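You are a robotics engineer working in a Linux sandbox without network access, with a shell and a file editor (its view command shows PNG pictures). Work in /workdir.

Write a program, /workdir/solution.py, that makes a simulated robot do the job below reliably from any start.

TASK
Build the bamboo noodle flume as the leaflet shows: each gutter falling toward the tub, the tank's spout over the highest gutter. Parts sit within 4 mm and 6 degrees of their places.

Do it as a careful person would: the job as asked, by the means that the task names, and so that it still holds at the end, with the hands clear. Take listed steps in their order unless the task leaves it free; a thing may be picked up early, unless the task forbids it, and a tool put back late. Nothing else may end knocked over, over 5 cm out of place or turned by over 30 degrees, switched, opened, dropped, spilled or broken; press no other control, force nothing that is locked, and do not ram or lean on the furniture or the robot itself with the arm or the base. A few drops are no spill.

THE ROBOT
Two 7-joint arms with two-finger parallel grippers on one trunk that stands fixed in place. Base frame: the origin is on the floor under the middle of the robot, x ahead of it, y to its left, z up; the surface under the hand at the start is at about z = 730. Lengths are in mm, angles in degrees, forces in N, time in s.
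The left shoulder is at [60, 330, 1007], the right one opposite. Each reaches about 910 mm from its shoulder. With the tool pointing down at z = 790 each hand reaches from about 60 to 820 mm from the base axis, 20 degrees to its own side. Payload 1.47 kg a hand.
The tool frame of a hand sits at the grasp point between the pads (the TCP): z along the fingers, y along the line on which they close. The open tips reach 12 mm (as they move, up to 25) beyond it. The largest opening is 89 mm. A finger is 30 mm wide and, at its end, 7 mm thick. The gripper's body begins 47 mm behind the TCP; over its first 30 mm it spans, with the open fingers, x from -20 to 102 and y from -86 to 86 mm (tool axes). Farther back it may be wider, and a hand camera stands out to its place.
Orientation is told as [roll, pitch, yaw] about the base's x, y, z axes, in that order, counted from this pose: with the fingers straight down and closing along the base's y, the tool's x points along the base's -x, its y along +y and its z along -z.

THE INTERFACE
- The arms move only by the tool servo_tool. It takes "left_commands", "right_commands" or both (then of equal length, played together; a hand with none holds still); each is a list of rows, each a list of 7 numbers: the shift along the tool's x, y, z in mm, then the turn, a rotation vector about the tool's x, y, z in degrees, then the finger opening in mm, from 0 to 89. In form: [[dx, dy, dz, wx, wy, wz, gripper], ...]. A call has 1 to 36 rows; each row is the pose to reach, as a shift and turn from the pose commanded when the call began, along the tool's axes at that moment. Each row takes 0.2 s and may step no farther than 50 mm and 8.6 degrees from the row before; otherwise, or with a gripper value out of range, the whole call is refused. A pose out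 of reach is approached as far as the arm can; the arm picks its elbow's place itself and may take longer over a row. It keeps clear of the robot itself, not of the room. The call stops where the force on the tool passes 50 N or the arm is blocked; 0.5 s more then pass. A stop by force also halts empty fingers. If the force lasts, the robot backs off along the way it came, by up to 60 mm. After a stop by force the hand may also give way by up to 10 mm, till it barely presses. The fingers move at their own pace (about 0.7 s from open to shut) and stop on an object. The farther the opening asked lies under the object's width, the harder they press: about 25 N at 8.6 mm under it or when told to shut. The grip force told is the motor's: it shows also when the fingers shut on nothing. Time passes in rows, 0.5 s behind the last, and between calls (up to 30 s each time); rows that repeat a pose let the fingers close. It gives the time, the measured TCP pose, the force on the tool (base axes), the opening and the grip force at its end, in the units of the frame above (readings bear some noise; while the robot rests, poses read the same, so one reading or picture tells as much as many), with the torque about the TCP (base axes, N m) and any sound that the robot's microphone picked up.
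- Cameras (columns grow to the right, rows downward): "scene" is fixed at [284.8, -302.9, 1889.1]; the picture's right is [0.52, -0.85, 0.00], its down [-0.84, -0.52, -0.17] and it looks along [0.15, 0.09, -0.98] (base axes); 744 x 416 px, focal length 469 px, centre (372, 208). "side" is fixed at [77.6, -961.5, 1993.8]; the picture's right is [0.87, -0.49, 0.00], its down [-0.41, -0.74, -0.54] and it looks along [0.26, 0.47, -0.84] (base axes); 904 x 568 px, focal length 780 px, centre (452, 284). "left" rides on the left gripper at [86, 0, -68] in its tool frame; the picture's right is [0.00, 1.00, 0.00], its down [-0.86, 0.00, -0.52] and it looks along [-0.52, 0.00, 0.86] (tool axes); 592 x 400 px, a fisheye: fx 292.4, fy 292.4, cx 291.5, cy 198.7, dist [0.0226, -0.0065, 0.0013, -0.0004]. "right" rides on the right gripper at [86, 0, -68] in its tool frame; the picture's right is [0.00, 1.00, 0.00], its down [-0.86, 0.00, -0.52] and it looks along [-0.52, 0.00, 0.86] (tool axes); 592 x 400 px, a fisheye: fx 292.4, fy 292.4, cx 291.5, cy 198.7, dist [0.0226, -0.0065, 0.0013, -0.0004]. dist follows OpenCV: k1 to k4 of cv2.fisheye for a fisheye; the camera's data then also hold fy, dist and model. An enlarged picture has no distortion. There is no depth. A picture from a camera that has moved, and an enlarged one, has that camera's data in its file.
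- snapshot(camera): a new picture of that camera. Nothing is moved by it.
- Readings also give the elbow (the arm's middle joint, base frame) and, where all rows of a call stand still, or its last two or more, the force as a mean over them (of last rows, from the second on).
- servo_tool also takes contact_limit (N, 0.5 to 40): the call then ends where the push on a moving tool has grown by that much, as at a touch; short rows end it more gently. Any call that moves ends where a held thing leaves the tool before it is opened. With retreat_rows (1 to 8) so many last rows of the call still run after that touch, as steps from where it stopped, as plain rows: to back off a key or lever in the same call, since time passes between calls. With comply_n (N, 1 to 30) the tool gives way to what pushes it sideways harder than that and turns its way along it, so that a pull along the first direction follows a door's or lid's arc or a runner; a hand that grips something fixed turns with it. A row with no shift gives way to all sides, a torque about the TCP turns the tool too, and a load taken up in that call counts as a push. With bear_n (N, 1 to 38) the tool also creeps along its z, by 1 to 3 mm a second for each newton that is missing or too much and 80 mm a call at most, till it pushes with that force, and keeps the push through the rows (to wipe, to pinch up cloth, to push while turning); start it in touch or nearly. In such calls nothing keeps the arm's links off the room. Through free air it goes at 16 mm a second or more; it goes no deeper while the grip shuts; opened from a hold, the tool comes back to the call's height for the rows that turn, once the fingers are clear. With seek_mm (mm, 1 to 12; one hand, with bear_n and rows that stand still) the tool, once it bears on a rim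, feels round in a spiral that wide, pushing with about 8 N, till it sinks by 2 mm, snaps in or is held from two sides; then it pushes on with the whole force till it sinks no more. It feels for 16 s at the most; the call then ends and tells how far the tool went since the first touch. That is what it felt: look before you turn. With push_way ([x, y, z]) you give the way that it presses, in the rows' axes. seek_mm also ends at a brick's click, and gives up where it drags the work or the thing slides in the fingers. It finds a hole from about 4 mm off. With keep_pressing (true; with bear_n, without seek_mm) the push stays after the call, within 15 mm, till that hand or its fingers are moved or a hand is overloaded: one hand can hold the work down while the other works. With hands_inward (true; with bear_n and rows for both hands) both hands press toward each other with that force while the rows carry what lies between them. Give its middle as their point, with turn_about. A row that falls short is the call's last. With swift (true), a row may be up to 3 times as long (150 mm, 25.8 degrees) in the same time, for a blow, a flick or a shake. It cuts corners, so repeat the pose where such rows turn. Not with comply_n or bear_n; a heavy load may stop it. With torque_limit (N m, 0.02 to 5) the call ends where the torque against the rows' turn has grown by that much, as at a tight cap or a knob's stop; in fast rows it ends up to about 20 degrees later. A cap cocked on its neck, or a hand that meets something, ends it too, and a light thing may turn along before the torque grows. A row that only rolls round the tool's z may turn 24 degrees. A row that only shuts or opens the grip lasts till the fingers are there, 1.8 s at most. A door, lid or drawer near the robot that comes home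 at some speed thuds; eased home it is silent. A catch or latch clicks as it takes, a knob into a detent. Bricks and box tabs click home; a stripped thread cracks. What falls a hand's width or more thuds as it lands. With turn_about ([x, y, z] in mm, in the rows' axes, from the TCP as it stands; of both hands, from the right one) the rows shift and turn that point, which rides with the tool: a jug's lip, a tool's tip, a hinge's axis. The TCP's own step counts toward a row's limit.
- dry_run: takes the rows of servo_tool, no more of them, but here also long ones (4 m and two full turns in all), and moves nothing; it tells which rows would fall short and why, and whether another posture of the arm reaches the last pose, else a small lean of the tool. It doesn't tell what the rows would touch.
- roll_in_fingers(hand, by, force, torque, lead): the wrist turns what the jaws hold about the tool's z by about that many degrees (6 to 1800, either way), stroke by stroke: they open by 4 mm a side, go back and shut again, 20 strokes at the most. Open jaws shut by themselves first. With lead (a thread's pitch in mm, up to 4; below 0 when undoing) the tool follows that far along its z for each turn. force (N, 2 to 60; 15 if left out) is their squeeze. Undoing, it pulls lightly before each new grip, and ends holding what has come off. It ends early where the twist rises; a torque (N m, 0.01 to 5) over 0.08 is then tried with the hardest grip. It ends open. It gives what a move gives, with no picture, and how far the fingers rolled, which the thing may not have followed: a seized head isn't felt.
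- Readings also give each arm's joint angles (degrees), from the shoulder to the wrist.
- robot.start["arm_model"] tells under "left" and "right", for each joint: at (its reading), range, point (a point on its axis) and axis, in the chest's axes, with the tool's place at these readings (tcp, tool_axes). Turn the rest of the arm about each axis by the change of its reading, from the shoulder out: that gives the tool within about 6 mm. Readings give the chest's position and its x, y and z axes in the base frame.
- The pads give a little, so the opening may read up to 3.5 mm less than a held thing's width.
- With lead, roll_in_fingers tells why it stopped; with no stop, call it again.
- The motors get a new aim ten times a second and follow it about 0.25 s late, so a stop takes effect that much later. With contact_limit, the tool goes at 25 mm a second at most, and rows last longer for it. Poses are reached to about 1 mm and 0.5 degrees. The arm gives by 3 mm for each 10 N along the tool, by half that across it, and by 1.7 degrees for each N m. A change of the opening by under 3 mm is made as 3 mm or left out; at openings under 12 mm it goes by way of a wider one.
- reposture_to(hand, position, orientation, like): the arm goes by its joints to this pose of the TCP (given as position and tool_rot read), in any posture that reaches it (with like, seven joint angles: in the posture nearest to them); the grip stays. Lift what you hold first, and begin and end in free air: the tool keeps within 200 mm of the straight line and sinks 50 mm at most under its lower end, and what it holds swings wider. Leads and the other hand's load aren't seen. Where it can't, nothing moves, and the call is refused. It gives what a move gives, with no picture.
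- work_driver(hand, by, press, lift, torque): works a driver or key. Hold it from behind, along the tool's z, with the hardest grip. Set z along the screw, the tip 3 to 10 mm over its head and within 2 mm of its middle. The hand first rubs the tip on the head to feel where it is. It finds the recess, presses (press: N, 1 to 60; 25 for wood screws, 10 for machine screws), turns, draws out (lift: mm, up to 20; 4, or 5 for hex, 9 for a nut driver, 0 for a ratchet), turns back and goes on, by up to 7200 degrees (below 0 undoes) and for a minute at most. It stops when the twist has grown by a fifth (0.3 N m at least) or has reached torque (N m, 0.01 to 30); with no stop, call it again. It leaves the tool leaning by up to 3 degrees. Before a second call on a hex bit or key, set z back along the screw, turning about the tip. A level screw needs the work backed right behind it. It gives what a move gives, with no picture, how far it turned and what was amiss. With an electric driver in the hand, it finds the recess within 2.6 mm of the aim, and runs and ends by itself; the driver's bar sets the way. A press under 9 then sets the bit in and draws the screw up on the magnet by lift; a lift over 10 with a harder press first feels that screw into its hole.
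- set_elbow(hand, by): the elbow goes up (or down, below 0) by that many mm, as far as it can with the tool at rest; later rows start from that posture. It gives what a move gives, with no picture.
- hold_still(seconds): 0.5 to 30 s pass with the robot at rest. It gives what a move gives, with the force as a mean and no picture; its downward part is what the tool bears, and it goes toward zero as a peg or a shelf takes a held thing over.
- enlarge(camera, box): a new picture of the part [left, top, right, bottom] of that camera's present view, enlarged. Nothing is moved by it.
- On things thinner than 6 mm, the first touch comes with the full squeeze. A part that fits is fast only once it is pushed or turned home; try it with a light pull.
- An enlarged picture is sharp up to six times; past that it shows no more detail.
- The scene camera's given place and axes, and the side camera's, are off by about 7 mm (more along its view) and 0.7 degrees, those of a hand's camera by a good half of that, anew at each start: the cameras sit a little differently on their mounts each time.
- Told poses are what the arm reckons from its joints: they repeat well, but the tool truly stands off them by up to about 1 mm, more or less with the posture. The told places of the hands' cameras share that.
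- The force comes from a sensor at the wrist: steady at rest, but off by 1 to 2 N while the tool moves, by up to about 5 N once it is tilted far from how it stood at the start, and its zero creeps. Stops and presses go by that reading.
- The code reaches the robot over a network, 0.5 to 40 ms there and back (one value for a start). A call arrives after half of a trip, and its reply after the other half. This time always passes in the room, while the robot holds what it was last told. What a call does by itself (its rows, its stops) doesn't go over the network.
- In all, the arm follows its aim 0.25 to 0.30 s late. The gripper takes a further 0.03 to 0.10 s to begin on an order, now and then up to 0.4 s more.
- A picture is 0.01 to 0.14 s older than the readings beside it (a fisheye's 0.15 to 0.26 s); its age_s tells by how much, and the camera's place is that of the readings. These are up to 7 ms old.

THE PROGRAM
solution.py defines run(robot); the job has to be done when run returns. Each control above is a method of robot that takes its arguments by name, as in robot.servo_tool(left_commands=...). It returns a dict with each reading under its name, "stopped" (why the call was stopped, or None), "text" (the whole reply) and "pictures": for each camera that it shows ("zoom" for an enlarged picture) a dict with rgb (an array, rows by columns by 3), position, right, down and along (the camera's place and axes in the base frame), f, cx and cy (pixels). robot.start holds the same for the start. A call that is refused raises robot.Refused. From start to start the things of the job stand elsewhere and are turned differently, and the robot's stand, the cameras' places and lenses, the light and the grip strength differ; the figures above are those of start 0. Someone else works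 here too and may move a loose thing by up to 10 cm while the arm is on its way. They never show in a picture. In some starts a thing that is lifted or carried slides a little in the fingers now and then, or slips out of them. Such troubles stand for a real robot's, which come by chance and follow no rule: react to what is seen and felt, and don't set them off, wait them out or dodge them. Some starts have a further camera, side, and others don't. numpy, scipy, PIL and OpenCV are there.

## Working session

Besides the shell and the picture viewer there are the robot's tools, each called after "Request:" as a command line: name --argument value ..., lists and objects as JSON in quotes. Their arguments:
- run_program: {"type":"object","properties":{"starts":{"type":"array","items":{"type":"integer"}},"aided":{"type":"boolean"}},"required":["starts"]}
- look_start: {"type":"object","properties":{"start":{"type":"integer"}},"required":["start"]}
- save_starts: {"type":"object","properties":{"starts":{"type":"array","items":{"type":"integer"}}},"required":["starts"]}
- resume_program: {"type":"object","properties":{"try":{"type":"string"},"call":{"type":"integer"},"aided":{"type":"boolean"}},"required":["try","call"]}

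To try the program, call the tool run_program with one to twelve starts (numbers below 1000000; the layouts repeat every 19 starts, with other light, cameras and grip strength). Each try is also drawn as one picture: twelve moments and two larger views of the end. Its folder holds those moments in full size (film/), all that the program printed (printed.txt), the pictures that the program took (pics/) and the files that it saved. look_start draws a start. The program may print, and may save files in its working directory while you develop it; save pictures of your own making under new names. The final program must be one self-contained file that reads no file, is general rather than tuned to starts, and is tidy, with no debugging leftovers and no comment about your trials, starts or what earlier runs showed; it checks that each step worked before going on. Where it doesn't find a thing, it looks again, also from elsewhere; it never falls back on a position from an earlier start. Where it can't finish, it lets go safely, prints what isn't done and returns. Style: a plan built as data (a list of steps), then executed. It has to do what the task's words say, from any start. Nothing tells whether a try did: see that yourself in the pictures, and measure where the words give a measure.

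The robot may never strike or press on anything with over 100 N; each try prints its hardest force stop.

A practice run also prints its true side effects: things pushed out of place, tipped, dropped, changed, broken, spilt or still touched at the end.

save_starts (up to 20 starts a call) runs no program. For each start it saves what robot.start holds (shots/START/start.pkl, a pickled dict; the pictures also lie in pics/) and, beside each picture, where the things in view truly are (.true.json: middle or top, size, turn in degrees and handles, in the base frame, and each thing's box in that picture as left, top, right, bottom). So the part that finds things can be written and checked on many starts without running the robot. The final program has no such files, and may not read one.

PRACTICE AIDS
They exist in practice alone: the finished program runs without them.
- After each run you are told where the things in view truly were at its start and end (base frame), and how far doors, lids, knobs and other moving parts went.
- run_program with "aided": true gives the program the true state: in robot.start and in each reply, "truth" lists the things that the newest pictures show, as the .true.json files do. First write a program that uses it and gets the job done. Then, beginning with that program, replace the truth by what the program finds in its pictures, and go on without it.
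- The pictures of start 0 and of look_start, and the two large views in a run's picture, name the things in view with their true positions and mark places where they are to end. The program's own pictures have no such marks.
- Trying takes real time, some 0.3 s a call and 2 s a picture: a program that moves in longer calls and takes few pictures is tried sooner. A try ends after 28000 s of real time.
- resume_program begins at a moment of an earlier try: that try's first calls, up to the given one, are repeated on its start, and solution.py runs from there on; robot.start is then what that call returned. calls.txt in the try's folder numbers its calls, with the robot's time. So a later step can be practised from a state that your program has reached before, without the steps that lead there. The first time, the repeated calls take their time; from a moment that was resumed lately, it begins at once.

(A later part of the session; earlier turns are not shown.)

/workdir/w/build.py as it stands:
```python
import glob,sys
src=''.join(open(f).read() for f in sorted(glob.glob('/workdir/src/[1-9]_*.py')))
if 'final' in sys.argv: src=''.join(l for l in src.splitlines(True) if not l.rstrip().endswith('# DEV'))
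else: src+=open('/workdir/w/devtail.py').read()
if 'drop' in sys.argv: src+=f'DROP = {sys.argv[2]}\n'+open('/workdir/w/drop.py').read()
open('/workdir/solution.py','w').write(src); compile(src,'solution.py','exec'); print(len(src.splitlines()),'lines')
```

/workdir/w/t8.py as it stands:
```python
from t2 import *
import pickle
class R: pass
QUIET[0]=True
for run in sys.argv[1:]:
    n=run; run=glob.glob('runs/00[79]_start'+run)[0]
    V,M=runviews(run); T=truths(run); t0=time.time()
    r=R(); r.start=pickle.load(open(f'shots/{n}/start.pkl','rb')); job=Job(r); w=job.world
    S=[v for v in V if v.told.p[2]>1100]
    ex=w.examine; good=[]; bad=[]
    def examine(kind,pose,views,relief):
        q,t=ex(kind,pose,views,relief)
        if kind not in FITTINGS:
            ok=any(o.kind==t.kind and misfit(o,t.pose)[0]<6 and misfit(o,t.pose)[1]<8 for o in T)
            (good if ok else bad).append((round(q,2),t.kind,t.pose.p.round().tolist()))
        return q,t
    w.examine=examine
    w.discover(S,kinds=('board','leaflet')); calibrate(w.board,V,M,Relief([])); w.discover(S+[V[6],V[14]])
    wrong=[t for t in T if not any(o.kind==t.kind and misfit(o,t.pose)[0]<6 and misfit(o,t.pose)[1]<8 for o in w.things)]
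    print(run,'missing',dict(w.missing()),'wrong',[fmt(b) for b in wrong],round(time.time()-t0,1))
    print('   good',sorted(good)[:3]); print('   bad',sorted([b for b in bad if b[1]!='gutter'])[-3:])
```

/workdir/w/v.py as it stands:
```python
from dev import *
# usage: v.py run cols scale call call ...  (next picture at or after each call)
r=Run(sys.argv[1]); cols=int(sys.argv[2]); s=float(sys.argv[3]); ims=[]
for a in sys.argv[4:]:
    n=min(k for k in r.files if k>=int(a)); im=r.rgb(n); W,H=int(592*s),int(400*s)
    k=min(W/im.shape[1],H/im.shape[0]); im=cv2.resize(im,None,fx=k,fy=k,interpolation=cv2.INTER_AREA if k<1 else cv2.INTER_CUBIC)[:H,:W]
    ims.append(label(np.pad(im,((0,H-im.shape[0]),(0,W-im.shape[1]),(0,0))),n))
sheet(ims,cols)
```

```bash
cd /workdir && sed -i 's/def examine(kind,pose,views,relief):/def examine(kind,pose,fallen,views,relief):/; s/q,t=ex(kind,pose,views,relief)/q,t=ex(kind,pose,fallen,views,relief)/' w/t8.py && ls runs && (OMP_NUM_THREADS=1 python3 w/t8.py 0 3 & OMP_NUM_THREADS=1 python3 w/t8.py 11 17; wait)
```

```text
002_start0
003_start0
004_start0
005_start0
006_start0
007_start0
007_start2
008_start0
009_start10
009_start11
009_start12
009_start15
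009_start17
009_start18
009_start3
009_start9
010_start0
010_start2
010_start3
010_start9
011_start0
011_start2
012_start0
012_start12
012_start15
012_start2
012_start3
012_start9
runs/007_start0 missing {} wrong [] 22.8
   good [(0.51, 'cup', [321.0, 128.0, 730.0]), (0.67, 'medium post', [417.0, -567.0, 730.0]), (0.68, 'short post', [411.0, -124.0, 737.0])]
   bad [(0.39, 'tub', [218.0, 558.0, 730.0]), (0.44, 'tank post', [940.0, 464.0, 730.0]), (0.56, 'cup', [313.0, -655.0, 730.0])]
runs/009_start3 missing {} wrong [] 18.0
   good [(0.61, 'cup', [400.0, -50.0, 730.0]), (0.73, 'medium post', [319.0, 19.0, 730.0]), (0.74, 'medium post', [319.0, 19.0, 730.0])]
   bad [(0.36, 'tank', [844.0, -986.0, 730.0]), (0.48, 'tub', [208.0, 572.0, 730.0]), (0.54, 'cup', [383.0, -615.0, 730.0])]
runs/009_start11 missing {} wrong [] 21.3
   good [(0.6, 'cup', [547.0, 174.0, 730.0]), (0.75, 'medium post', [270.0, -227.0, 730.0]), (0.75, 'medium post', [270.0, -227.0, 730.0])]
   bad [(0.4, 'tub', [204.0, -819.0, 730.0]), (0.42, 'short post', [257.0, -228.0, 730.0]), (0.58, 'cup', [564.0, -598.0, 730.0])]
runs/009_start17 missing {} wrong [] 21.0
   good [(0.46, 'cup', [336.0, 142.0, 730.0]), (0.68, 'tank', [681.0, 195.0, 730.0]), (0.72, 'short post', [398.0, -305.0, 737.0])]
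   bad [(0.4, 'long post', [674.0, 189.0, 730.0]), (0.41, 'tub', [213.0, 565.0, 730.0]), (0.5, 'cup', [392.0, -495.0, 730.0])]
```

View /workdir/start0/pics/000_scene.png

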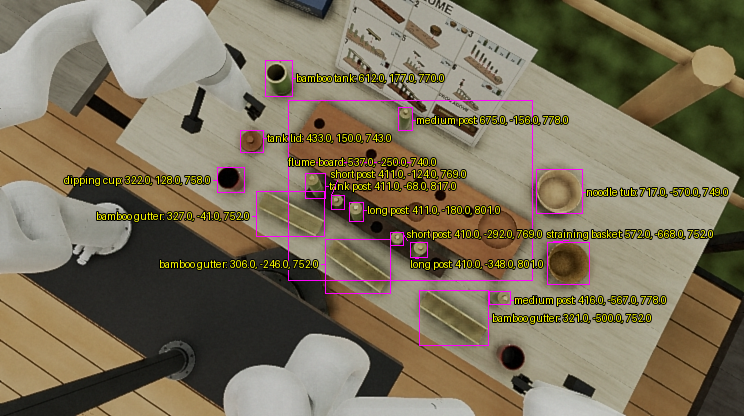

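```bash
cd /workdir && python3 w/build.py && cp -r src w/src_v3
```

```text
1829 lines
```

Request:
run_program --starts '[1,4,5,6,7,8]' --aided true

```text
start 1: the program ran to its end; ended at 994 s after 736 calls; force stops 0; side effects: none; picture: runs/013_start1/film.png
truly, at the start (base frame, mm): flume board middle [637.0, -200.0, 740.0], turned -90.0 degrees; tank post middle [503.0, -52.0, 817.0], turned -89.0 degrees; long post middle [510.0, -332.0, 801.0], turned -89.0 degrees; long post middle [506.0, -164.0, 801.0], turned -89.0 degrees; medium post middle [754.0, -211.0, 778.0], turned -160.0 degrees; medium post middle [507.0, -220.0, 785.0], turned -89.0 degrees; short post middle [504.0, -108.0, 769.0], turned -89.0 degrees; short post middle [508.0, -276.0, 769.0], turned -89.0 degrees; bamboo gutter middle [424.0, -19.0, 752.0], turned -78.0 degrees; bamboo gutter middle [407.0, -207.0, 752.0], turned -70.0 degrees; bamboo gutter middle [400.0, -410.0, 752.0], turned -96.0 degrees; bamboo tank middle [721.0, 193.0, 770.0], turned -90.0 degrees; tank lid middle [592.0, 242.0, 743.0], turned -116.0 degrees; noodle tub middle [688.0, -651.0, 749.0], turned 92.0 degrees; straining basket middle [566.0, -622.0, 752.0], turned -88.0 degrees; dipping cup middle [452.0, 154.0, 758.0], turned 23.0 degrees
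truly, at the end (base frame, mm): flume board middle [637.0, -200.0, 740.0], turned -90.0 degrees; tank post middle [660.0, 75.0, 817.0], turned -71.0 degrees; long post middle [660.0, 0.0, 801.0], turned -35.0 degrees; long post middle [661.0, -79.0, 801.0], turned -129.0 degrees; medium post middle [661.0, -139.0, 785.0], turned -92.0 degrees; medium post middle [660.0, -219.0, 785.0], turned -155.0 degrees; short post middle [660.0, -280.0, 769.0], turned -106.0 degrees; short post middle [660.0, -359.0, 769.0], turned 169.0 degrees; bamboo gutter middle [660.0, -178.0, 844.0], turned -90.0 degrees; bamboo gutter middle [661.0, -318.0, 812.0], turned -90.0 degrees; bamboo gutter middle [661.0, -38.0, 876.0], turned -90.0 degrees; bamboo tank middle [660.0, 61.0, 926.0], turned -89.0 degrees; tank lid middle [661.0, 75.0, 972.0], turned -75.0 degrees; noodle tub middle [660.0, -439.0, 762.0], turned 123.0 degrees; straining basket middle [661.0, -439.0, 772.0], turned -71.0 degrees; dipping cup middle [593.0, -110.0, 771.0], turned -42.0 degrees
first cup: the cup slipped out of the fingers
The flume is built.

start 4: the program ran to its end; ended at 1102 s after 811 calls; force stops 0; side effects: none; picture: runs/013_start4/film.png
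truly, at the start (base frame, mm): flume board middle [687.0, -150.0, 740.0], turned -90.0 degrees; tank post middle [550.0, 18.0, 817.0], turned -90.0 degrees; long post middle [550.0, -262.0, 801.0], turned -90.0 degrees; long post middle [550.0, -94.0, 801.0], turned -90.0 degrees; medium post middle [544.0, -382.0, 778.0], turned -127.0 degrees; medium post middle [472.0, -482.0, 778.0], turned 77.0 degrees; short post middle [550.0, -38.0, 769.0], turned -90.0 degrees; short post middle [798.0, -96.0, 762.0], turned 179.0 degrees; bamboo gutter middle [461.0, 89.0, 752.0], turned 94.0 degrees; bamboo gutter middle [468.0, -111.0, 752.0], turned -77.0 degrees; bamboo gutter middle [474.0, -326.0, 752.0], turned -93.0 degrees; bamboo tank middle [628.0, 223.0, 770.0], turned 75.0 degrees; tank lid middle [528.0, 268.0, 743.0], turned 80.0 degrees; noodle tub middle [817.0, -555.0, 749.0], turned 79.0 degrees; straining basket middle [619.0, -626.0, 752.0], turned 1.0 degrees; dipping cup middle [558.0, 109.0, 758.0], turned -97.0 degrees
truly, at the end (base frame, mm): flume board middle [687.0, -150.0, 740.0], turned -90.0 degrees; tank post middle [711.0, 125.0, 817.0], turned -74.0 degrees; long post middle [710.0, -29.0, 801.0], turned -72.0 degrees; long post middle [710.0, 51.0, 801.0], turned -120.0 degrees; medium post middle [711.0, -89.0, 785.0], turned -97.0 degrees; medium post middle [710.0, -169.0, 785.0], turned 119.0 degrees; short post middle [711.0, -309.0, 769.0], turned 99.0 degrees; short post middle [710.0, -229.0, 769.0], turned -127.0 degrees; bamboo gutter middle [711.0, -268.0, 812.0], turned -90.0 degrees; bamboo gutter middle [710.0, -129.0, 844.0], turned -90.0 degrees; bamboo gutter middle [711.0, 12.0, 876.0], turned -90.0 degrees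; bamboo tank middle [710.0, 110.0, 926.0], turned -93.0 degrees; tank lid middle [711.0, 125.0, 972.0], turned 146.0 degrees; noodle tub middle [711.0, -391.0, 762.0], turned 133.0 degrees; straining basket middle [710.0, -389.0, 772.0], turned 31.0 degrees; dipping cup middle [644.0, -59.0, 771.0], turned -152.0 degrees
post 7: the tank post slipped out of the fingers
post 2: the short post slipped out of the fingers
The flume is built.

start 5: the program ran to its end; ended at 998 s after 763 calls; force stops 0; side effects: none; picture: runs/013_start5/film.png
truly, at the start (base frame, mm): flume board middle [537.0, -250.0, 740.0], turned -90.0 degrees; tank post middle [408.0, -63.0, 817.0], turned -89.0 degrees; long post middle [410.0, -342.0, 801.0], turned -89.0 degrees; long post middle [409.0, -174.0, 801.0], turned -89.0 degrees; medium post middle [536.0, -750.0, 778.0], turned 100.0 degrees; medium post middle [409.0, -230.0, 785.0], turned -89.0 degrees; short post middle [501.0, 109.0, 762.0], turned -154.0 degrees; short post middle [654.0, -336.0, 762.0], turned 61.0 degrees; bamboo gutter middle [298.0, -22.0, 752.0], turned -87.0 degrees; bamboo gutter middle [344.0, -225.0, 752.0], turned -91.0 degrees; bamboo gutter middle [313.0, -475.0, 752.0], turned -88.0 degrees; bamboo tank middle [597.0, 197.0, 770.0], turned -12.0 degrees; tank lid middle [442.0, 203.0, 743.0], turned 61.0 degrees; noodle tub middle [721.0, -657.0, 749.0], turned 158.0 degrees; straining basket middle [421.0, -707.0, 752.0], turned 146.0 degrees; dipping cup middle [375.0, 63.0, 758.0], turned 70.0 degrees
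truly, at the end (base frame, mm): flume board middle [537.0, -250.0, 740.0], turned -90.0 degrees; tank post middle [560.0, 25.0, 817.0], turned -71.0 degrees; long post middle [560.0, -129.0, 801.0], turned -71.0 degrees; long post middle [560.0, -48.0, 801.0], turned -84.0 degrees; medium post middle [560.0, -189.0, 785.0], turned -150.0 degrees; medium post middle [560.0, -269.0, 785.0], turned -96.0 degrees; short post middle [561.0, -409.0, 769.0], turned 56.0 degrees; short post middle [560.0, -329.0, 769.0], turned 126.0 degrees; bamboo gutter middle [560.0, -369.0, 812.0], turned -90.0 degrees; bamboo gutter middle [560.0, -88.0, 876.0], turned -90.0 degrees; bamboo gutter middle [560.0, -228.0, 844.0], turned -90.0 degrees; bamboo tank middle [561.0, 10.0, 926.0], turned -88.0 degrees; tank lid middle [561.0, 26.0, 972.0], turned 31.0 degrees; noodle tub middle [559.0, -491.0, 762.0], turned 127.0 degrees; straining basket middle [561.0, -492.0, 772.0], turned 176.0 degrees; dipping cup middle [493.0, -159.0, 771.0], turned 15.0 degrees
lowest gutter: the gutter wasn't where it had been
The flume is built.

start 6: the program ran to its end; ended at 994 s after 746 calls; force stops 0; side effects: none; picture: runs/013_start6/film.png
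truly, at the start (base frame, mm): flume board middle [637.0, -150.0, 740.0], turned -90.0 degrees; tank post middle [506.0, 14.0, 817.0], turned -92.0 degrees; long post middle [494.0, -266.0, 801.0], turned -92.0 degrees; long post middle [501.0, -98.0, 801.0], turned -92.0 degrees; medium post middle [491.0, -322.0, 785.0], turned -92.0 degrees; medium post middle [770.0, -157.0, 778.0], turned -15.0 degrees; short post middle [546.0, 203.0, 762.0], turned -54.0 degrees; short post middle [412.0, -361.0, 762.0], turned 82.0 degrees; bamboo gutter middle [427.0, 186.0, 752.0], turned -94.0 degrees; bamboo gutter middle [416.0, -142.0, 752.0], turned -98.0 degrees; bamboo gutter middle [409.0, -486.0, 752.0], turned -87.0 degrees; bamboo tank middle [701.0, 216.0, 770.0], turned -83.0 degrees; tank lid middle [513.0, 130.0, 743.0], turned 178.0 degrees; noodle tub middle [745.0, -609.0, 749.0], turned -31.0 degrees; straining basket middle [574.0, -593.0, 752.0], turned -107.0 degrees; dipping cup middle [641.0, 373.0, 758.0], turned 114.0 degrees
truly, at the end (base frame, mm): flume board middle [637.0, -150.0, 740.0], turned -90.0 degrees; tank post middle [659.0, 125.0, 817.0], turned -74.0 degrees; long post middle [659.0, -30.0, 801.0], turned -123.0 degrees; long post middle [660.0, 51.0, 801.0], turned -122.0 degrees; medium post middle [660.0, -89.0, 785.0], turned 170.0 degrees; medium post middle [660.0, -169.0, 785.0], turned 25.0 degrees; short post middle [660.0, -229.0, 769.0], turned -35.0 degrees; short post middle [660.0, -310.0, 769.0], turned -116.0 degrees; bamboo gutter middle [660.0, -268.0, 812.0], turned -90.0 degrees; bamboo gutter middle [660.0, -129.0, 844.0], turned -90.0 degrees; bamboo gutter middle [660.0, 11.0, 876.0], turned -91.0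 degrees; bamboo tank middle [660.0, 111.0, 926.0], turned -89.0 degrees; tank lid middle [661.0, 125.0, 972.0], turned 148.0 degrees; noodle tub middle [661.0, -391.0, 762.0], turned -3.0 degrees; straining basket middle [660.0, -388.0, 772.0], turned -90.0 degrees; dipping cup middle [594.0, -58.0, 771.0], turned 68.0 degrees
post 4: the medium post slipped out of the fingers
The flume is built.

start 7: the program ran to its end; ended at 1243 s after 881 calls; force stops 0; side effects: none; picture: runs/013_start7/film.png
truly, at the start (base frame, mm): flume board middle [637.0, -300.0, 740.0], turned -90.0 degrees; tank post middle [515.0, -124.0, 817.0], turned -91.0 degrees; long post middle [510.0, -404.0, 801.0], turned -91.0 degrees; long post middle [513.0, -236.0, 801.0], turned -91.0 degrees; medium post middle [572.0, -680.0, 778.0], turned -148.0 degrees; medium post middle [508.0, -578.0, 778.0], turned -24.0 degrees; short post middle [509.0, -50.0, 762.0], turned 142.0 degrees; short post middle [770.0, -461.0, 762.0], turned -55.0 degrees; bamboo gutter middle [434.0, -101.0, 752.0], turned -90.0 degrees; bamboo gutter middle [402.0, -290.0, 752.0], turned -98.0 degrees; bamboo gutter middle [410.0, -472.0, 752.0], turned -79.0 degrees; bamboo tank middle [574.0, 189.0, 770.0], turned 85.0 degrees; tank lid middle [513.0, 83.0, 743.0], turned -38.0 degrees; noodle tub middle [730.0, -699.0, 749.0], turned 165.0 degrees; straining basket middle [542.0, -789.0, 752.0], turned -1.0 degrees; dipping cup middle [728.0, 131.0, 758.0], turned -82.0 degrees
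truly, at the end (base frame, mm): flume board middle [637.0, -300.0, 740.0], turned -90.0 degrees; tank post middle [660.0, -24.0, 817.0], turned -85.0 degrees; long post middle [660.0, -179.0, 801.0], turned -61.0 degrees; long post middle [659.0, -99.0, 801.0], turned -49.0 degrees; medium post middle [660.0, -238.0, 785.0], turned -47.0 degrees; medium post middle [660.0, -319.0, 785.0], turned 6.0 degrees; short post middle [660.0, -459.0, 769.0], turned 40.0 degrees; short post middle [661.0, -379.0, 769.0], turned 23.0 degrees; bamboo gutter middle [660.0, -418.0, 812.0], turned -90.0 degrees; bamboo gutter middle [660.0, -139.0, 876.0], turned -90.0 degrees; bamboo gutter middle [660.0, -278.0, 844.0], turned -90.0 degrees; bamboo tank middle [676.0, -27.0, 872.0], turned 7.0 degrees; tank lid middle [513.0, 83.0, 743.0], turned -38.0 degrees; noodle tub middle [660.0, -540.0, 762.0], turned -153.0 degrees; straining basket middle [660.0, -541.0, 772.0], turned 30.0 degrees; dipping cup middle [593.0, -349.0, 771.0], turned -73.0 degrees
tank: the tank slipped out of the fingers
tank: no hand can bring the tank to its place
tank: no hand can bring the tank to its place
post 7: no hand can bring the tank post to its place
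post 7: no hand can bring the tank post to its place
Not done: post 7, tank, lid

start 8: the program ran to its end; ended at 1071 s after 786 calls; force stops 0; side effects: none; picture: runs/013_start8/film.png
truly, at the start (base frame, mm): flume board middle [587.0, -150.0, 740.0], turned -90.0 degrees; tank post middle [444.0, 32.0, 817.0], turned -89.0 degrees; long post middle [451.0, -248.0, 801.0], turned -89.0 degrees; long post middle [447.0, -80.0, 801.0], turned -89.0 degrees; medium post middle [452.0, -304.0, 785.0], turned -89.0 degrees; medium post middle [448.0, -136.0, 785.0], turned -89.0 degrees; short post middle [728.0, 66.0, 762.0], turned 128.0 degrees; short post middle [449.0, -192.0, 769.0], turned -89.0 degrees; bamboo gutter middle [353.0, 51.0, 752.0], turned -94.0 degrees; bamboo gutter middle [359.0, -163.0, 752.0], turned -96.0 degrees; bamboo gutter middle [347.0, -343.0, 752.0], turned -93.0 degrees; bamboo tank middle [703.0, 284.0, 770.0], turned 85.0 degrees; tank lid middle [382.0, 221.0, 743.0], turned 61.0 degrees; noodle tub middle [815.0, -527.0, 749.0], turned -65.0 degrees; straining basket middle [400.0, -584.0, 752.0], turned -112.0 degrees; dipping cup middle [513.0, 211.0, 758.0], turned 108.0 degrees
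truly, at the end (base frame, mm): flume board middle [587.0, -150.0, 740.0], turned -90.0 degrees; tank post middle [610.0, 126.0, 817.0], turned -71.0 degrees; long post middle [611.0, -28.0, 801.0], turned -59.0 degrees; long post middle [611.0, 52.0, 801.0], turned -83.0 degrees; medium post middle [610.0, -168.0, 785.0], turned -70.0 degrees; medium post middle [610.0, -89.0, 785.0], turned -107.0 degrees; short post middle [610.0, -309.0, 769.0], turned 151.0 degrees; short post middle [610.0, -229.0, 769.0], turned -120.0 degrees; bamboo gutter middle [610.0, -269.0, 812.0], turned -91.0 degrees; bamboo gutter middle [610.0, -128.0, 844.0], turned -90.0 degrees; bamboo gutter middle [611.0, 12.0, 876.0], turned -90.0 degrees; bamboo tank middle [610.0, 110.0, 926.0], turned -91.0 degrees; tank lid middle [611.0, 125.0, 972.0], turned 67.0 degrees; noodle tub middle [610.0, -390.0, 762.0], turned -11.0 degrees; straining basket middle [610.0, -391.0, 772.0], turned -79.0 degrees; dipping cup middle [543.0, -198.0, 771.0], turned 53.0 degrees
The flume is built.
```

```bash
cd /workdir && python3 w/odd.py 013 | cut -c1-190
```

```text
== 013_start1
 237 load long post 0.97 foot [-0.2 0.8 -3.7] rot [0.4 0.3 0.0] 27.50
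 557 load lid 0.86 foot [-0.9 -0.4 2.6] rot [0.1 -9.3 -0.0] 17.30
 561 load lid 0.81 foot [-1.3 0.2 -9.5] rot [0.8 -1.1 -0.0] 17.30
 564 lowered lid -2.59 [1.0 -0.3] (0, 0)
 566 load lid 0.83 foot [2.2 -0.5 6.9] rot [-0.1 8.7 -0.0] 17.30
 605   robot: stopped in row 2 (left hand): the held thing left the tool; the commanded pose is now the measured one
 605 SLIP <cup [451.6 154.0 801.0] y0.5 t2> (463,130,866 h36 l20 r6)
 618   guess 1.25 0.79 False <cup [494.7 131.8 730.0] y0.0 t0>
 618   guess 0.72 0.42 False <cup [495.1 -35.6 743.0] y0.0 t0>
 618   guess 0.91 0.41 True <cup [492.7 131.9 791.8] y-28.8 t174>
 618   guess 0.89 0.78 True <cup [494.7 131.7 728.4] y-177.0 t0>
 618   guess 0.89 0.79 True <cup [494.7 131.8 728.4] y12.2 t0>
 618   guess 0.86 0.45 True <cup [492.5 131.3 793.3] y-140.5 t172>
 618   guess 0.86 0.74 True <cup [493.7 140.9 732.4] y-42.3 t10>
 618   guess 0.83 0.36 True <cup [484.9 103.7 751.2] y147.3 t86>
 618   guess 0.83 0.49 True <cup [502.8 -75.8 760.6] y-149.9 t108>
 618   guess 0.82 0.37 True <cup [492.1 163.0 765.8] y30.5 t101>
 618   guess 0.82 0.36 True <cup [504.3 -32.9 744.5] y-76.2 t25>
 618   guess 0.82 0.46 True <cup [497.8 152.1 736.5] y-51.3 t26>
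 618   guess 0.82 0.37 True <cup [500.0 -31.8 802.4] y41.6 t170>
 618   guess 0.81 0.43 True <cup [491.7 139.2 796.5] y68.0 t150>
 618   guess 0.80 0.40 True <cup [511.9 110.4 760.4] y-141.2 t89>
 618   guess 0.80 0.46 True <cup [501.6 -21.9 746.1] y-27.1 t75>
 618   guess 0.80 0.48 True <cup [493.0 -66.7 784.6] y-143.4 t143>
 618   guess 0.80 0.46 True <cup [502.4 -72.0 764.0] y-140.0 t156>
 618 found <cup [494.7 131.8 730.0] y0.0 t0> 1.17
 618 TROUBLE first cup the cup slipped out of the fingers
 686 load cup 0.76 foot [11.9 0.2 -17.8] rot [0.2 18.4 0.0] 54.40
 736 real 979.24 cpu 66.70
   elbows 3
== 013_start4
 160 load tank post 1.00 foot [0.1 0.3 -16.5] rot [0.5 0.1 -0.0] 27.10
 162   robot: stopped in row 9 (left hand): the held thing left the tool; the commanded pose is now the measured one
 162 SLIP <tank post [706.8 121.4 801.8] y17.4 t0> (705,123,962 h-19 l10 r-0)
 173   guess 0.54 0.95 False <short post [550.5 -38.8 737.0] y0.0 t0>
 173   guess 0.52 0.98 False <long post [550.2 -94.8 737.0] y0.0 t0>
 173   guess 0.89 0.34 True <tank post [922.1 258.2 909.4] y69.1 t176>
 173   guess 0.87 0.45 True <tank post [908.5 326.9 920.8] y23.9 t178>
 173   guess 0.82 0.92 True <tank post [669.1 97.4 750.0] y-42.0 t0>
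 173   guess 0.60 0.90 True <tank post [669.1 97.4 750.0] y-69.0 t0>
 173   guess 0.52 0.73 True <tank post [668.8 96.5 902.7] y-129.1 t180>
 173 found <tank post [669.1 97.4 750.0] y-42.0 t0> 1.07
 173 TROUBLE post 7 the tank post slipped out of the fingers
 335 load medium post 0.91 foot [-0.4 -1.1 -8.6] rot [-0.2 -0.1 -0.0] 27.10
 371   robot: stopped in row 2 (right hand): the held thing left the tool; the commanded pose is now the measured one
 371 SLIP <short post [550.4 -39.0 800.8] y-0.0 t0> (549,-39,848 h36 l10 r-0)
 383   guess 0.94 0.89 True <short post [533.9 -38.9 753.9] y57.1 t68>
 383   guess 0.92 0.72 True <short post [586.0 -39.2 775.0] y-56.9 t112>
 383   guess 0.89 0.72 True <short post [586.0 -39.2 775.1] y-57.2 t112>
 383   guess 0.89 0.89 True <short post [533.9 -38.9 754.0] y57.3 t68>
 383   guess 0.89 0.72 True <short post [586.0 -39.2 775.1] y-57.0 t112>
 383   guess 0.88 0.89 True <short post [533.9 -38.9 753.9] y57.1 t68>
 383   guess 0.85 0.73 True <short post [570.3 -39.0 770.4] y-42.9 t119>
 383   guess 0.76 0.43 True <short post [532.8 -39.6 735.1] y39.6 t46>
 383   guess 0.72 0.71 True <short post [570.3 -39.0 770.3] y-41.6 t119>
 383   guess 0.69 0.57 True <short post [568.0 -44.8 727.3] y-140.4 t14>
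 383   guess 0.68 0.49 True <short post [584.9 -47.2 727.3] y138.7 t15>
 383   guess 0.67 0.49 True <short post [576.3 -38.4 798.1] y-102.3 t179>
 383   guess 0.65 0.47 True <short post [545.8 -14.3 720.7] y-30.8 t32>
 383   guess 0.64 0.51 True <short post [546.9 -38.0 782.2] y96.7 t171>
 383   guess 0.63 0.48 True <short post [574.8 -38.9 799.5] y-84.0 t177>
 383 found <short post [533.9 -38.9 753.9] y57.1 t68> 1.07
 383 TROUBLE post 2 the short post slipped out of the fingers
 388 plan post 2 right 6.76 True (796,-97,779 h24 l20 r0) (709,-232,786 h78 l20 r0)
 424 plan post 1 right 15.72 False (573,-39,787 h180 l23 r0) (600,-576,779 h-108 l-45 r0)
 641 board 0.00 [-0.0 -0.0 -0.0]
 641 board 0.59 [-15.8 -0.3 0.2]
 754 load cup 0.60 foot [-3.3 -0.6 1.2] rot [0.2 -2.7 -0.0] 55.20
 766 verify basket 1.00 [-0.5 -0.3 1.5] [-2.6 -4.0 -0.0]
 772 verify basket 0.97 [-1.9 0.1 3.2] [1.5 4.9 0.0]
 807 board 1.00 [0.8 3.0 2.5]
 808 verify second cup 1.00 [2.7 0.6 -0.3] [0.3 0.1 -0.0]
 811 real 1037.02 cpu 71.57
   elbows 3
== 013_start5
 418 absent <gutter [298.6 -23.2 730.0] y-86.8 t0> 0.31
 431   guess 0.94 0.97 False <gutter [280.7 27.2 730.0] y-85.9 t0>
 431   guess 0.66 0.47 False <gutter [346.1 -163.9 730.0] y88.3 t0>
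 431   guess 0.65 0.92 False <gutter [345.1 -226.0 730.0] y-90.5 t0>
 431   guess 0.84 0.97 True <gutter [281.0 27.4 729.5] y-85.9 t1>
 431   guess 0.84 0.66 True <gutter [253.1 23.8 790.1] y90.8 t134>
 431   guess 0.83 0.59 True <gutter [271.7 17.5 797.9] y-85.5 t160>
 431   guess 0.82 0.97 True <gutter [280.6 32.7 730.0] y94.2 t8>
 431   guess 0.82 0.91 True <gutter [280.5 27.4 729.3] y-85.8 t0>
 431   guess 0.81 0.54 True <gutter [304.9 37.8 781.9] y96.9 t137>
 431   guess 0.81 0.97 True <gutter [279.9 27.3 729.5] y-85.8 t1>
 431   guess 0.81 0.64 True <gutter [309.1 22.5 788.2] y-88.4 t132>
 431   guess 0.80 0.97 True <gutter [279.3 32.6 729.8] y94.0 t8>
 431   guess 0.80 0.97 True <gutter [279.5 32.6 729.9] y94.0 t8>
 431   guess 0.79 0.67 True <gutter [256.5 18.3 791.1] y-83.8 t139>
 431   guess 0.78 0.97 True <gutter [280.6 32.7 730.0] y94.2 t8>
 431   guess 0.78 0.69 True <gutter [277.8 23.9 745.7] y-85.6 t16>
 431   guess 0.77 0.60 True <gutter [271.6 17.5 798.1] y-85.5 t160>
 431   guess 0.77 0.66 True <gutter [256.8 19.0 791.9] y-83.7 t139>
 431 found <gutter [280.7 27.2 730.0] y-85.9 t0> 1.25
 431 TROUBLE lowest gutter the gutter wasn't where it had been
 676   robot: left hand out of reach, approached as far as the arm can: row 1
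 676 elbow left 138.39 62.41 [-150.0 69.0 135.0 124.0 -52.0 104.0 49.0] [-173.0 51.0 137.0 127.0 -37.0 86.0 34.0] [-0.4 0.0 -0.1]
 676 UNFOLD left [-173.0 51.0 137.0 127.0 -37.0 86.0 34.0]
 724 verify basket 0.99 [1.6 1.8 5.2] [2.2 0.4 0.0]
 730 verify basket 1.00 [2.7 1.1 0.7] [-1.3 -2.8 -0.0]
 763 real 983.74 cpu 63.10
   elbows 6
== 013_start6
 269   robot: stopped in row 14 (right hand): the held thing left the tool; the commanded pose is now the measured one
 269 SLIP <medium post [629.9 -133.6 800.5] y92.4 t0> (629,-135,880 h44 l10 r0)
 281   guess 1.08 0.95 False <medium post [770.4 -156.5 730.0] y0.0 t0>
 281   guess 0.98 0.28 False <medium post [424.7 -346.9 730.0] y0.0 t0>
 281   guess 0.87 0.35 False <tank post [659.1 66.8 730.0] y0.0 t0>
 281   guess 0.93 0.98 True <medium post [602.0 -198.1 764.4] y1.5 t90>
 281   guess 0.90 0.98 True <medium post [602.0 -198.1 764.4] y1.5 t90>
 281   guess 0.87 0.69 True <medium post [604.7 -283.8 769.4] y-168.6 t95>
 281   guess 0.87 0.98 True <medium post [602.0 -198.1 764.4] y1.6 t90>
 281   guess 0.85 0.50 True <medium post [605.2 -268.2 797.4] y-125.8 t127>
 281   guess 0.83 0.43 True <medium post [604.1 -283.4 757.8] y128.9 t57>
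 281   guess 0.81 0.43 True <medium post [599.5 -193.1 724.7] y-49.1 t22>
 281   guess 0.77 0.66 True <medium post [604.3 -247.9 793.0] y-120.5 t134>
 281   guess 0.77 0.46 True <medium post [600.5 -180.5 735.6] y-39.2 t51>
 281   guess 0.75 0.62 True <medium post [603.8 -236.2 784.3] y43.6 t123>
 281   guess 0.75 0.54 True <medium post [601.5 -172.5 771.8] y10.1 t95>
 281   guess 0.74 0.64 True <medium post [604.2 -255.4 788.4] y-125.9 t126>
 281   guess 0.70 0.41 True <medium post [602.7 -274.0 729.3] y115.6 t32>
 281   guess 0.70 0.55 True <medium post [602.1 -184.3 775.8] y27.8 t106>
 281   guess 0.69 0.50 True <medium post [604.0 -263.8 744.2] y125.1 t50>
 281 found <medium post [602.0 -198.1 764.4] y1.5 t90> 1.16
 281 TROUBLE post 4 the medium post slipped out of the fingers
 286 plan post 4 right 9.07 True (604,-278,782 h92 l38 r-0) (664,-106,817 h-78 l-52 r0)
 336 load medium post 0.96 foot [-0.5 -0.2 -5.9] rot [0.2 -0.2 0.0] 27.60
 450 load gutter 1.00 foot [-0.1 -3.5 1.2] rot [-5.3 -0.2 0.3] 43.20
 642 load cup 0.99 foot [5.5 -0.9 -2.7] rot [-1.0 5.9 -0.1] 8.40
 695 load cup 0.60 foot [2.8 -0.3 2.9] rot [0.8 5.8 0.1] 55.20
 746 real 960.43 cpu 59.26
   elbows 2
== 013_start7
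 415 load gutter 0.99 foot [-1.9 0.3 -3.0] rot [-0.3 -2.8 -0.1] 43.20
 492 load gutter 0.99 foot [0.4 -2.4 -0.0] rot [-4.1 0.2 0.2] 43.60
 537   robot: stopped in row 6 (left hand): the held thing left the tool; the commanded pose is now the measured one
 537 SLIP <tank [525.4 173.8 800.9] y72.8 t0> (527,174,874 h-5 l-30 r-0)
 549   guess 0.89 0.40 True <tank [706.3 361.4 904.1] y130.0 t178>
 549   guess 0.89 0.37 True <tank [714.8 365.8 903.1] y53.7 t171>
 549   guess 0.87 0.35 True <tank [714.6 365.7 903.2] y30.2 t171>
 549   guess 0.85 0.40 True <tank [713.9 365.2 903.9] y-5.3 t172>
 549   guess 0.84 0.40 True <tank [714.2 365.4 903.7] y-5.4 t172>
 549   guess 0.84 0.38 True <tank [714.6 365.6 903.2] y28.8 t171>
 549   guess 0.81 0.36 True <tank [702.5 359.3 924.1] y-102.7 t160>
 549   guess 0.79 0.62 True <tank [582.4 174.2 757.3] y-135.9 t91>
 549   guess 0.78 0.69 True <tank [638.2 117.0 755.9] y41.5 t89>
 549   guess 0.78 0.69 True <tank [582.3 174.3 757.5] y44.3 t91>
 549   guess 0.78 0.43 True <tank [584.8 171.3 768.7] y-131.7 t112>
 549   guess 0.77 0.33 True <tank [673.9 344.8 889.2] y-62.4 t121>
 549   guess 0.77 0.49 True <tank [584.7 169.9 765.0] y-96.5 t110>
 549   guess 0.77 0.37 True <tank [642.4 117.5 733.8] y24.1 t74>
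 549   guess 0.77 0.46 True <tank [641.9 117.8 734.5] y-12.5 t69>
 549   guess 0.77 0.37 True <tank [592.4 167.2 730.9] y-82.1 t41>
 549 found <tank [638.2 117.0 755.9] y41.5 t89> 0.82
 549 TROUBLE tank the tank slipped out of the fingers
 559 confirm <tank [638.6 117.3 757.6] y43.9 t90> 0.64 [0.4 0.3 1.7]
 559 plan tank right 15.35 True (589,166,765 h-46 l45 r10) (657,-30,955 h-120 l-45 r-0)
 566 confirm <tank [639.1 117.8 756.8] y42.1 t89> 0.75 [0.6 0.5 -0.8]
 572 load tank 0.58 foot [0.2 1.0 0.1] rot [-0.1 0.6 -1.1] 53.60
 578 board 0.00 [-0.0 -0.0 -0.0]
 578 board 0.00 [-16.0 -16.0 -0.0]
 578 board 0.60 [94.7 21.6 -0.4]
 580 lowered tank -5.22 [-0.0 0.2] (0, 0)
 582 load tank 0.69 foot [0.5 0.1 0.2] rot [1.0 0.3 0.8] 53.60
 586 board 0.00 [-0.0 -0.0 -0.0]
 586 board 0.00 [-16.0 -16.0 -0.0]
 586 board 0.71 [88.1 102.1 0.0]
 587 verify tank 0.45 [1.9 3.3 3.5] [0.3 1.1 -1.9]
 594 verify tank 0.20 [3.5 1.4 2.6] [1.1 2.3 -0.8]
 598 verify tank 0.12 [-2.2 0.2 9.7] [-1.1 -0.8 -0.8]
 602 verify tank 0.22 [1.0 -2.6 -3.2] [-1.3 -0.2 0.5]
 611   guess 0.66 0.79 True <tank [666.8 -39.1 911.3] y88.7 t162>
 611   guess 0.62 0.77 True <tank [666.8 -39.1 911.3] y50.0 t162>
 611   guess 0.61 0.72 True <tank [666.8 -39.1 911.4] y-166.0 t162>
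 611 found <tank [666.8 -39.1 911.3] y88.7 t162> 0.88
 611 TROUBLE tank no hand can bring the tank to its place
 620   guess 0.65 0.77 True <tank [666.8 -39.2 911.6] y70.7 t162>
 620   guess 0.63 0.63 True <tank [656.8 -16.1 835.6] y-1.5 t18>
 620   guess 0.62 0.85 True <tank [666.8 -39.1 911.5] y8.2 t162>
 620   guess 0.61 0.75 True <tank [666.8 -39.1 911.5] y90.0 t162>
 620   guess 0.61 0.44 True <tank [675.7 -42.8 812.3] y-148.6 t162>
 620   guess 0.60 0.59 True <tank [666.4 -38.4 907.2] y-71.9 t172>
 620   guess 0.59 0.86 True <tank [666.8 -39.1 911.5] y8.2 t162>
 620   guess 0.59 0.49 True <tank [655.5 -13.0 819.0] y-55.8 t16>
 620 found <tank [666.8 -39.1 911.5] y8.2 t162> 0.94
 620 TROUBLE tank no hand can bring the tank to its place
 707 verify basket 1.00 [0.7 0.9 7.6] [-1.1 -1.0 0.0]
 713 verify basket 1.00 [0.4 -0.9 2.7] [-2.1 4.0 0.0]
 725 verify post 7 0.00 [0.0 0.0 -0.0] [0.0 0.0 0.0]
 749   guess 0.41 0.65 True <tank post [697.5 219.1 910.7] y-77.2 t45>
 780   robot: right hand out of reach, approached as far as the arm can: row 1
 785   guess 0.87 0.42 True <tank post [892.8 -885.0 865.4] y75.7 t122>
 785   guess 0.86 0.37 True <tank post [947.3 -1000.2 751.6] y174.2 t45>
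 785   guess 0.85 0.49 True <tank post [849.4 -976.5 872.5] y179.0 t65>
 785   guess 0.84 0.45 True <tank post [930.4 -986.8 813.1] y168.0 t52>
 785   guess 0.84 0.57 True <tank post [742.8 -825.8 991.9] y84.4 t150>
 785   guess 0.83 0.37 True <tank post [938.8 -869.3 830.6] y30.0 t102>
 785   guess 0.82 0.61 True <tank post [1007.5 374.2 742.0] y-96.6 t48>
 785   guess 0.82 0.69 True <tank post [726.9 -802.6 1034.8] y91.4 t147>
 785   guess 0.82 0.61 True <tank post [816.1 -849.3 940.3] y74.7 t115>
 785   guess 0.78 0.45 True <tank post [780.1 -883.4 873.9] y151.2 t31>
 785   guess 0.76 0.39 True <tank post [767.8 -857.0 866.4] y156.8 t13>
 785 found <tank post [726.9 -802.6 1034.8] y91.4 t147> 0.84
 815 TROUBLE post 7 no hand can bring the tank post to its place
 829   guess 0.85 0.61 True <tank post [813.2 -988.0 795.7] y168.3 t27>
 829   guess 0.83 0.38 True <tank post [755.1 -947.7 905.4] y109.2 t146>
 829   guess 0.77 0.37 True <tank post [934.6 -732.9 882.3] y173.2 t86>
 829   guess 0.76 0.42 True <tank post [933.7 -630.2 885.5] y0.4 t90>
 829   guess 0.74 0.55 True <tank post [814.8 -1019.0 702.9] y-166.8 t17>
 829   guess 0.73 0.57 True <tank post [790.4 -990.0 790.2] y158.6 t25>
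 829 found <tank post [813.2 -988.0 795.7] y168.3 t27> 0.76
 829 TROUBLE post 7 no hand can bring the tank post to its place
 834 verify basket 1.00 [0.7 0.8 7.5] [-1.3 -1.2 0.0]
 840 verify basket 1.00 [-0.5 0.7 7.5] [-0.6 0.0 0.0]
 881 real 1244.13 cpu 127.10
   elbows 9
== 013_start8
 656 verify basket 0.96 [0.9 2.3 4.3] [3.9 3.0 0.0]
 662 verify basket 1.00 [1.8 0.5 1.7] [-4.8 -0.7 0.1]
 668 verify basket 1.00 [1.5 -0.1 3.3] [-5.6 -3.7 0.1]
 719 confirm <basket [609.3 -393.5 755.9] y-90.1 t3> 0.72 [2.8 -1.6 0.6]
 725 load basket 1.00 foot [1.3 3.1 -4.6] rot [0.9 1.7 -0.3] 6.10
 786 real 1015.09 cpu 56.19
   elbows 4
```

View /workdir/runs/013_start7/film.png

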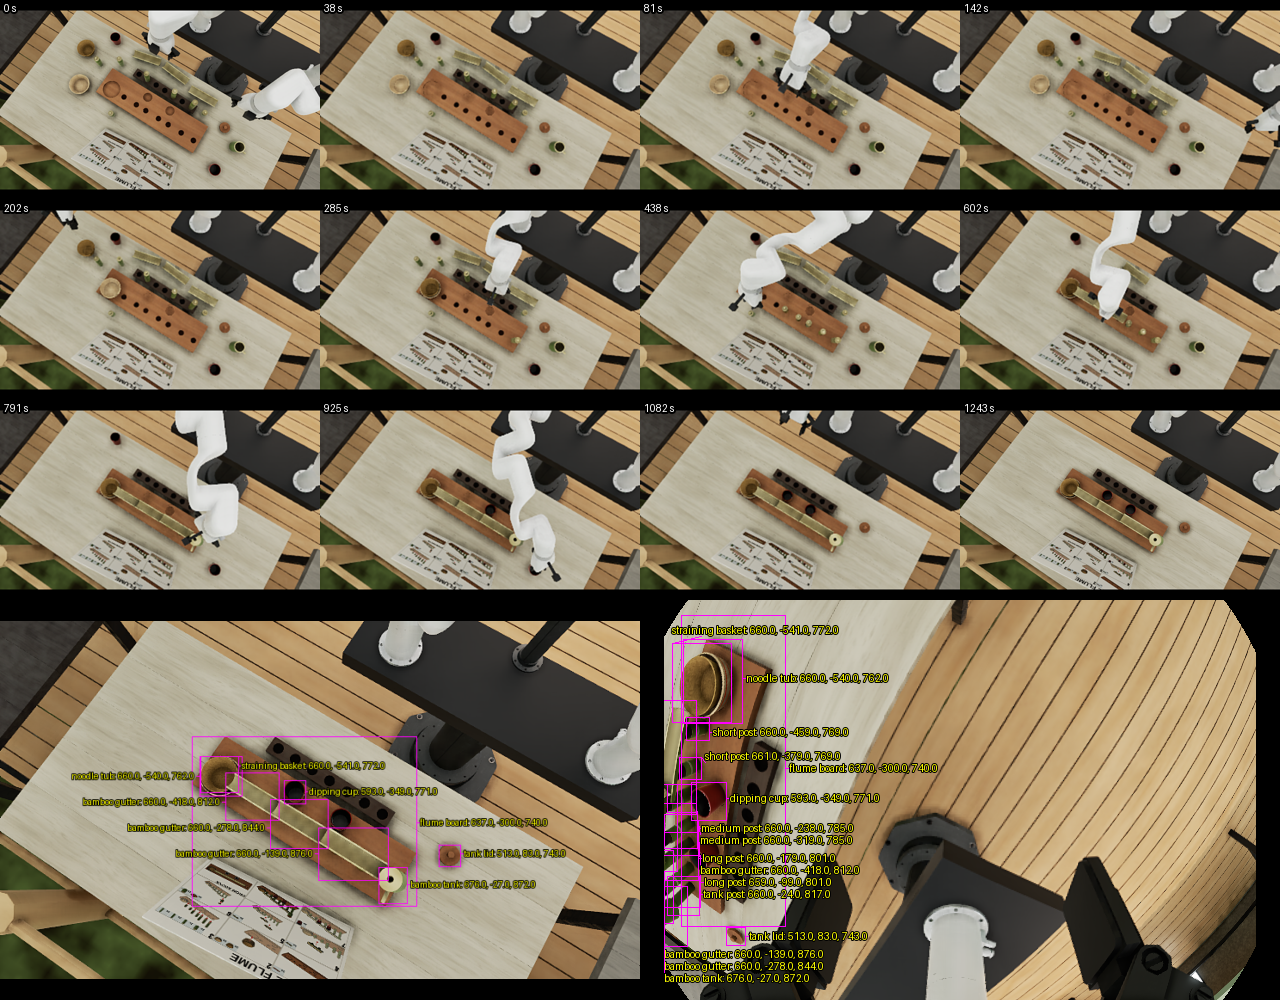

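```bash
cd /workdir && OMP_NUM_THREADS=1 python3 w/v.py 013_start7 3 0.8 540 545 549 558 559 565 566 572 582
```

```text
(no output)
```

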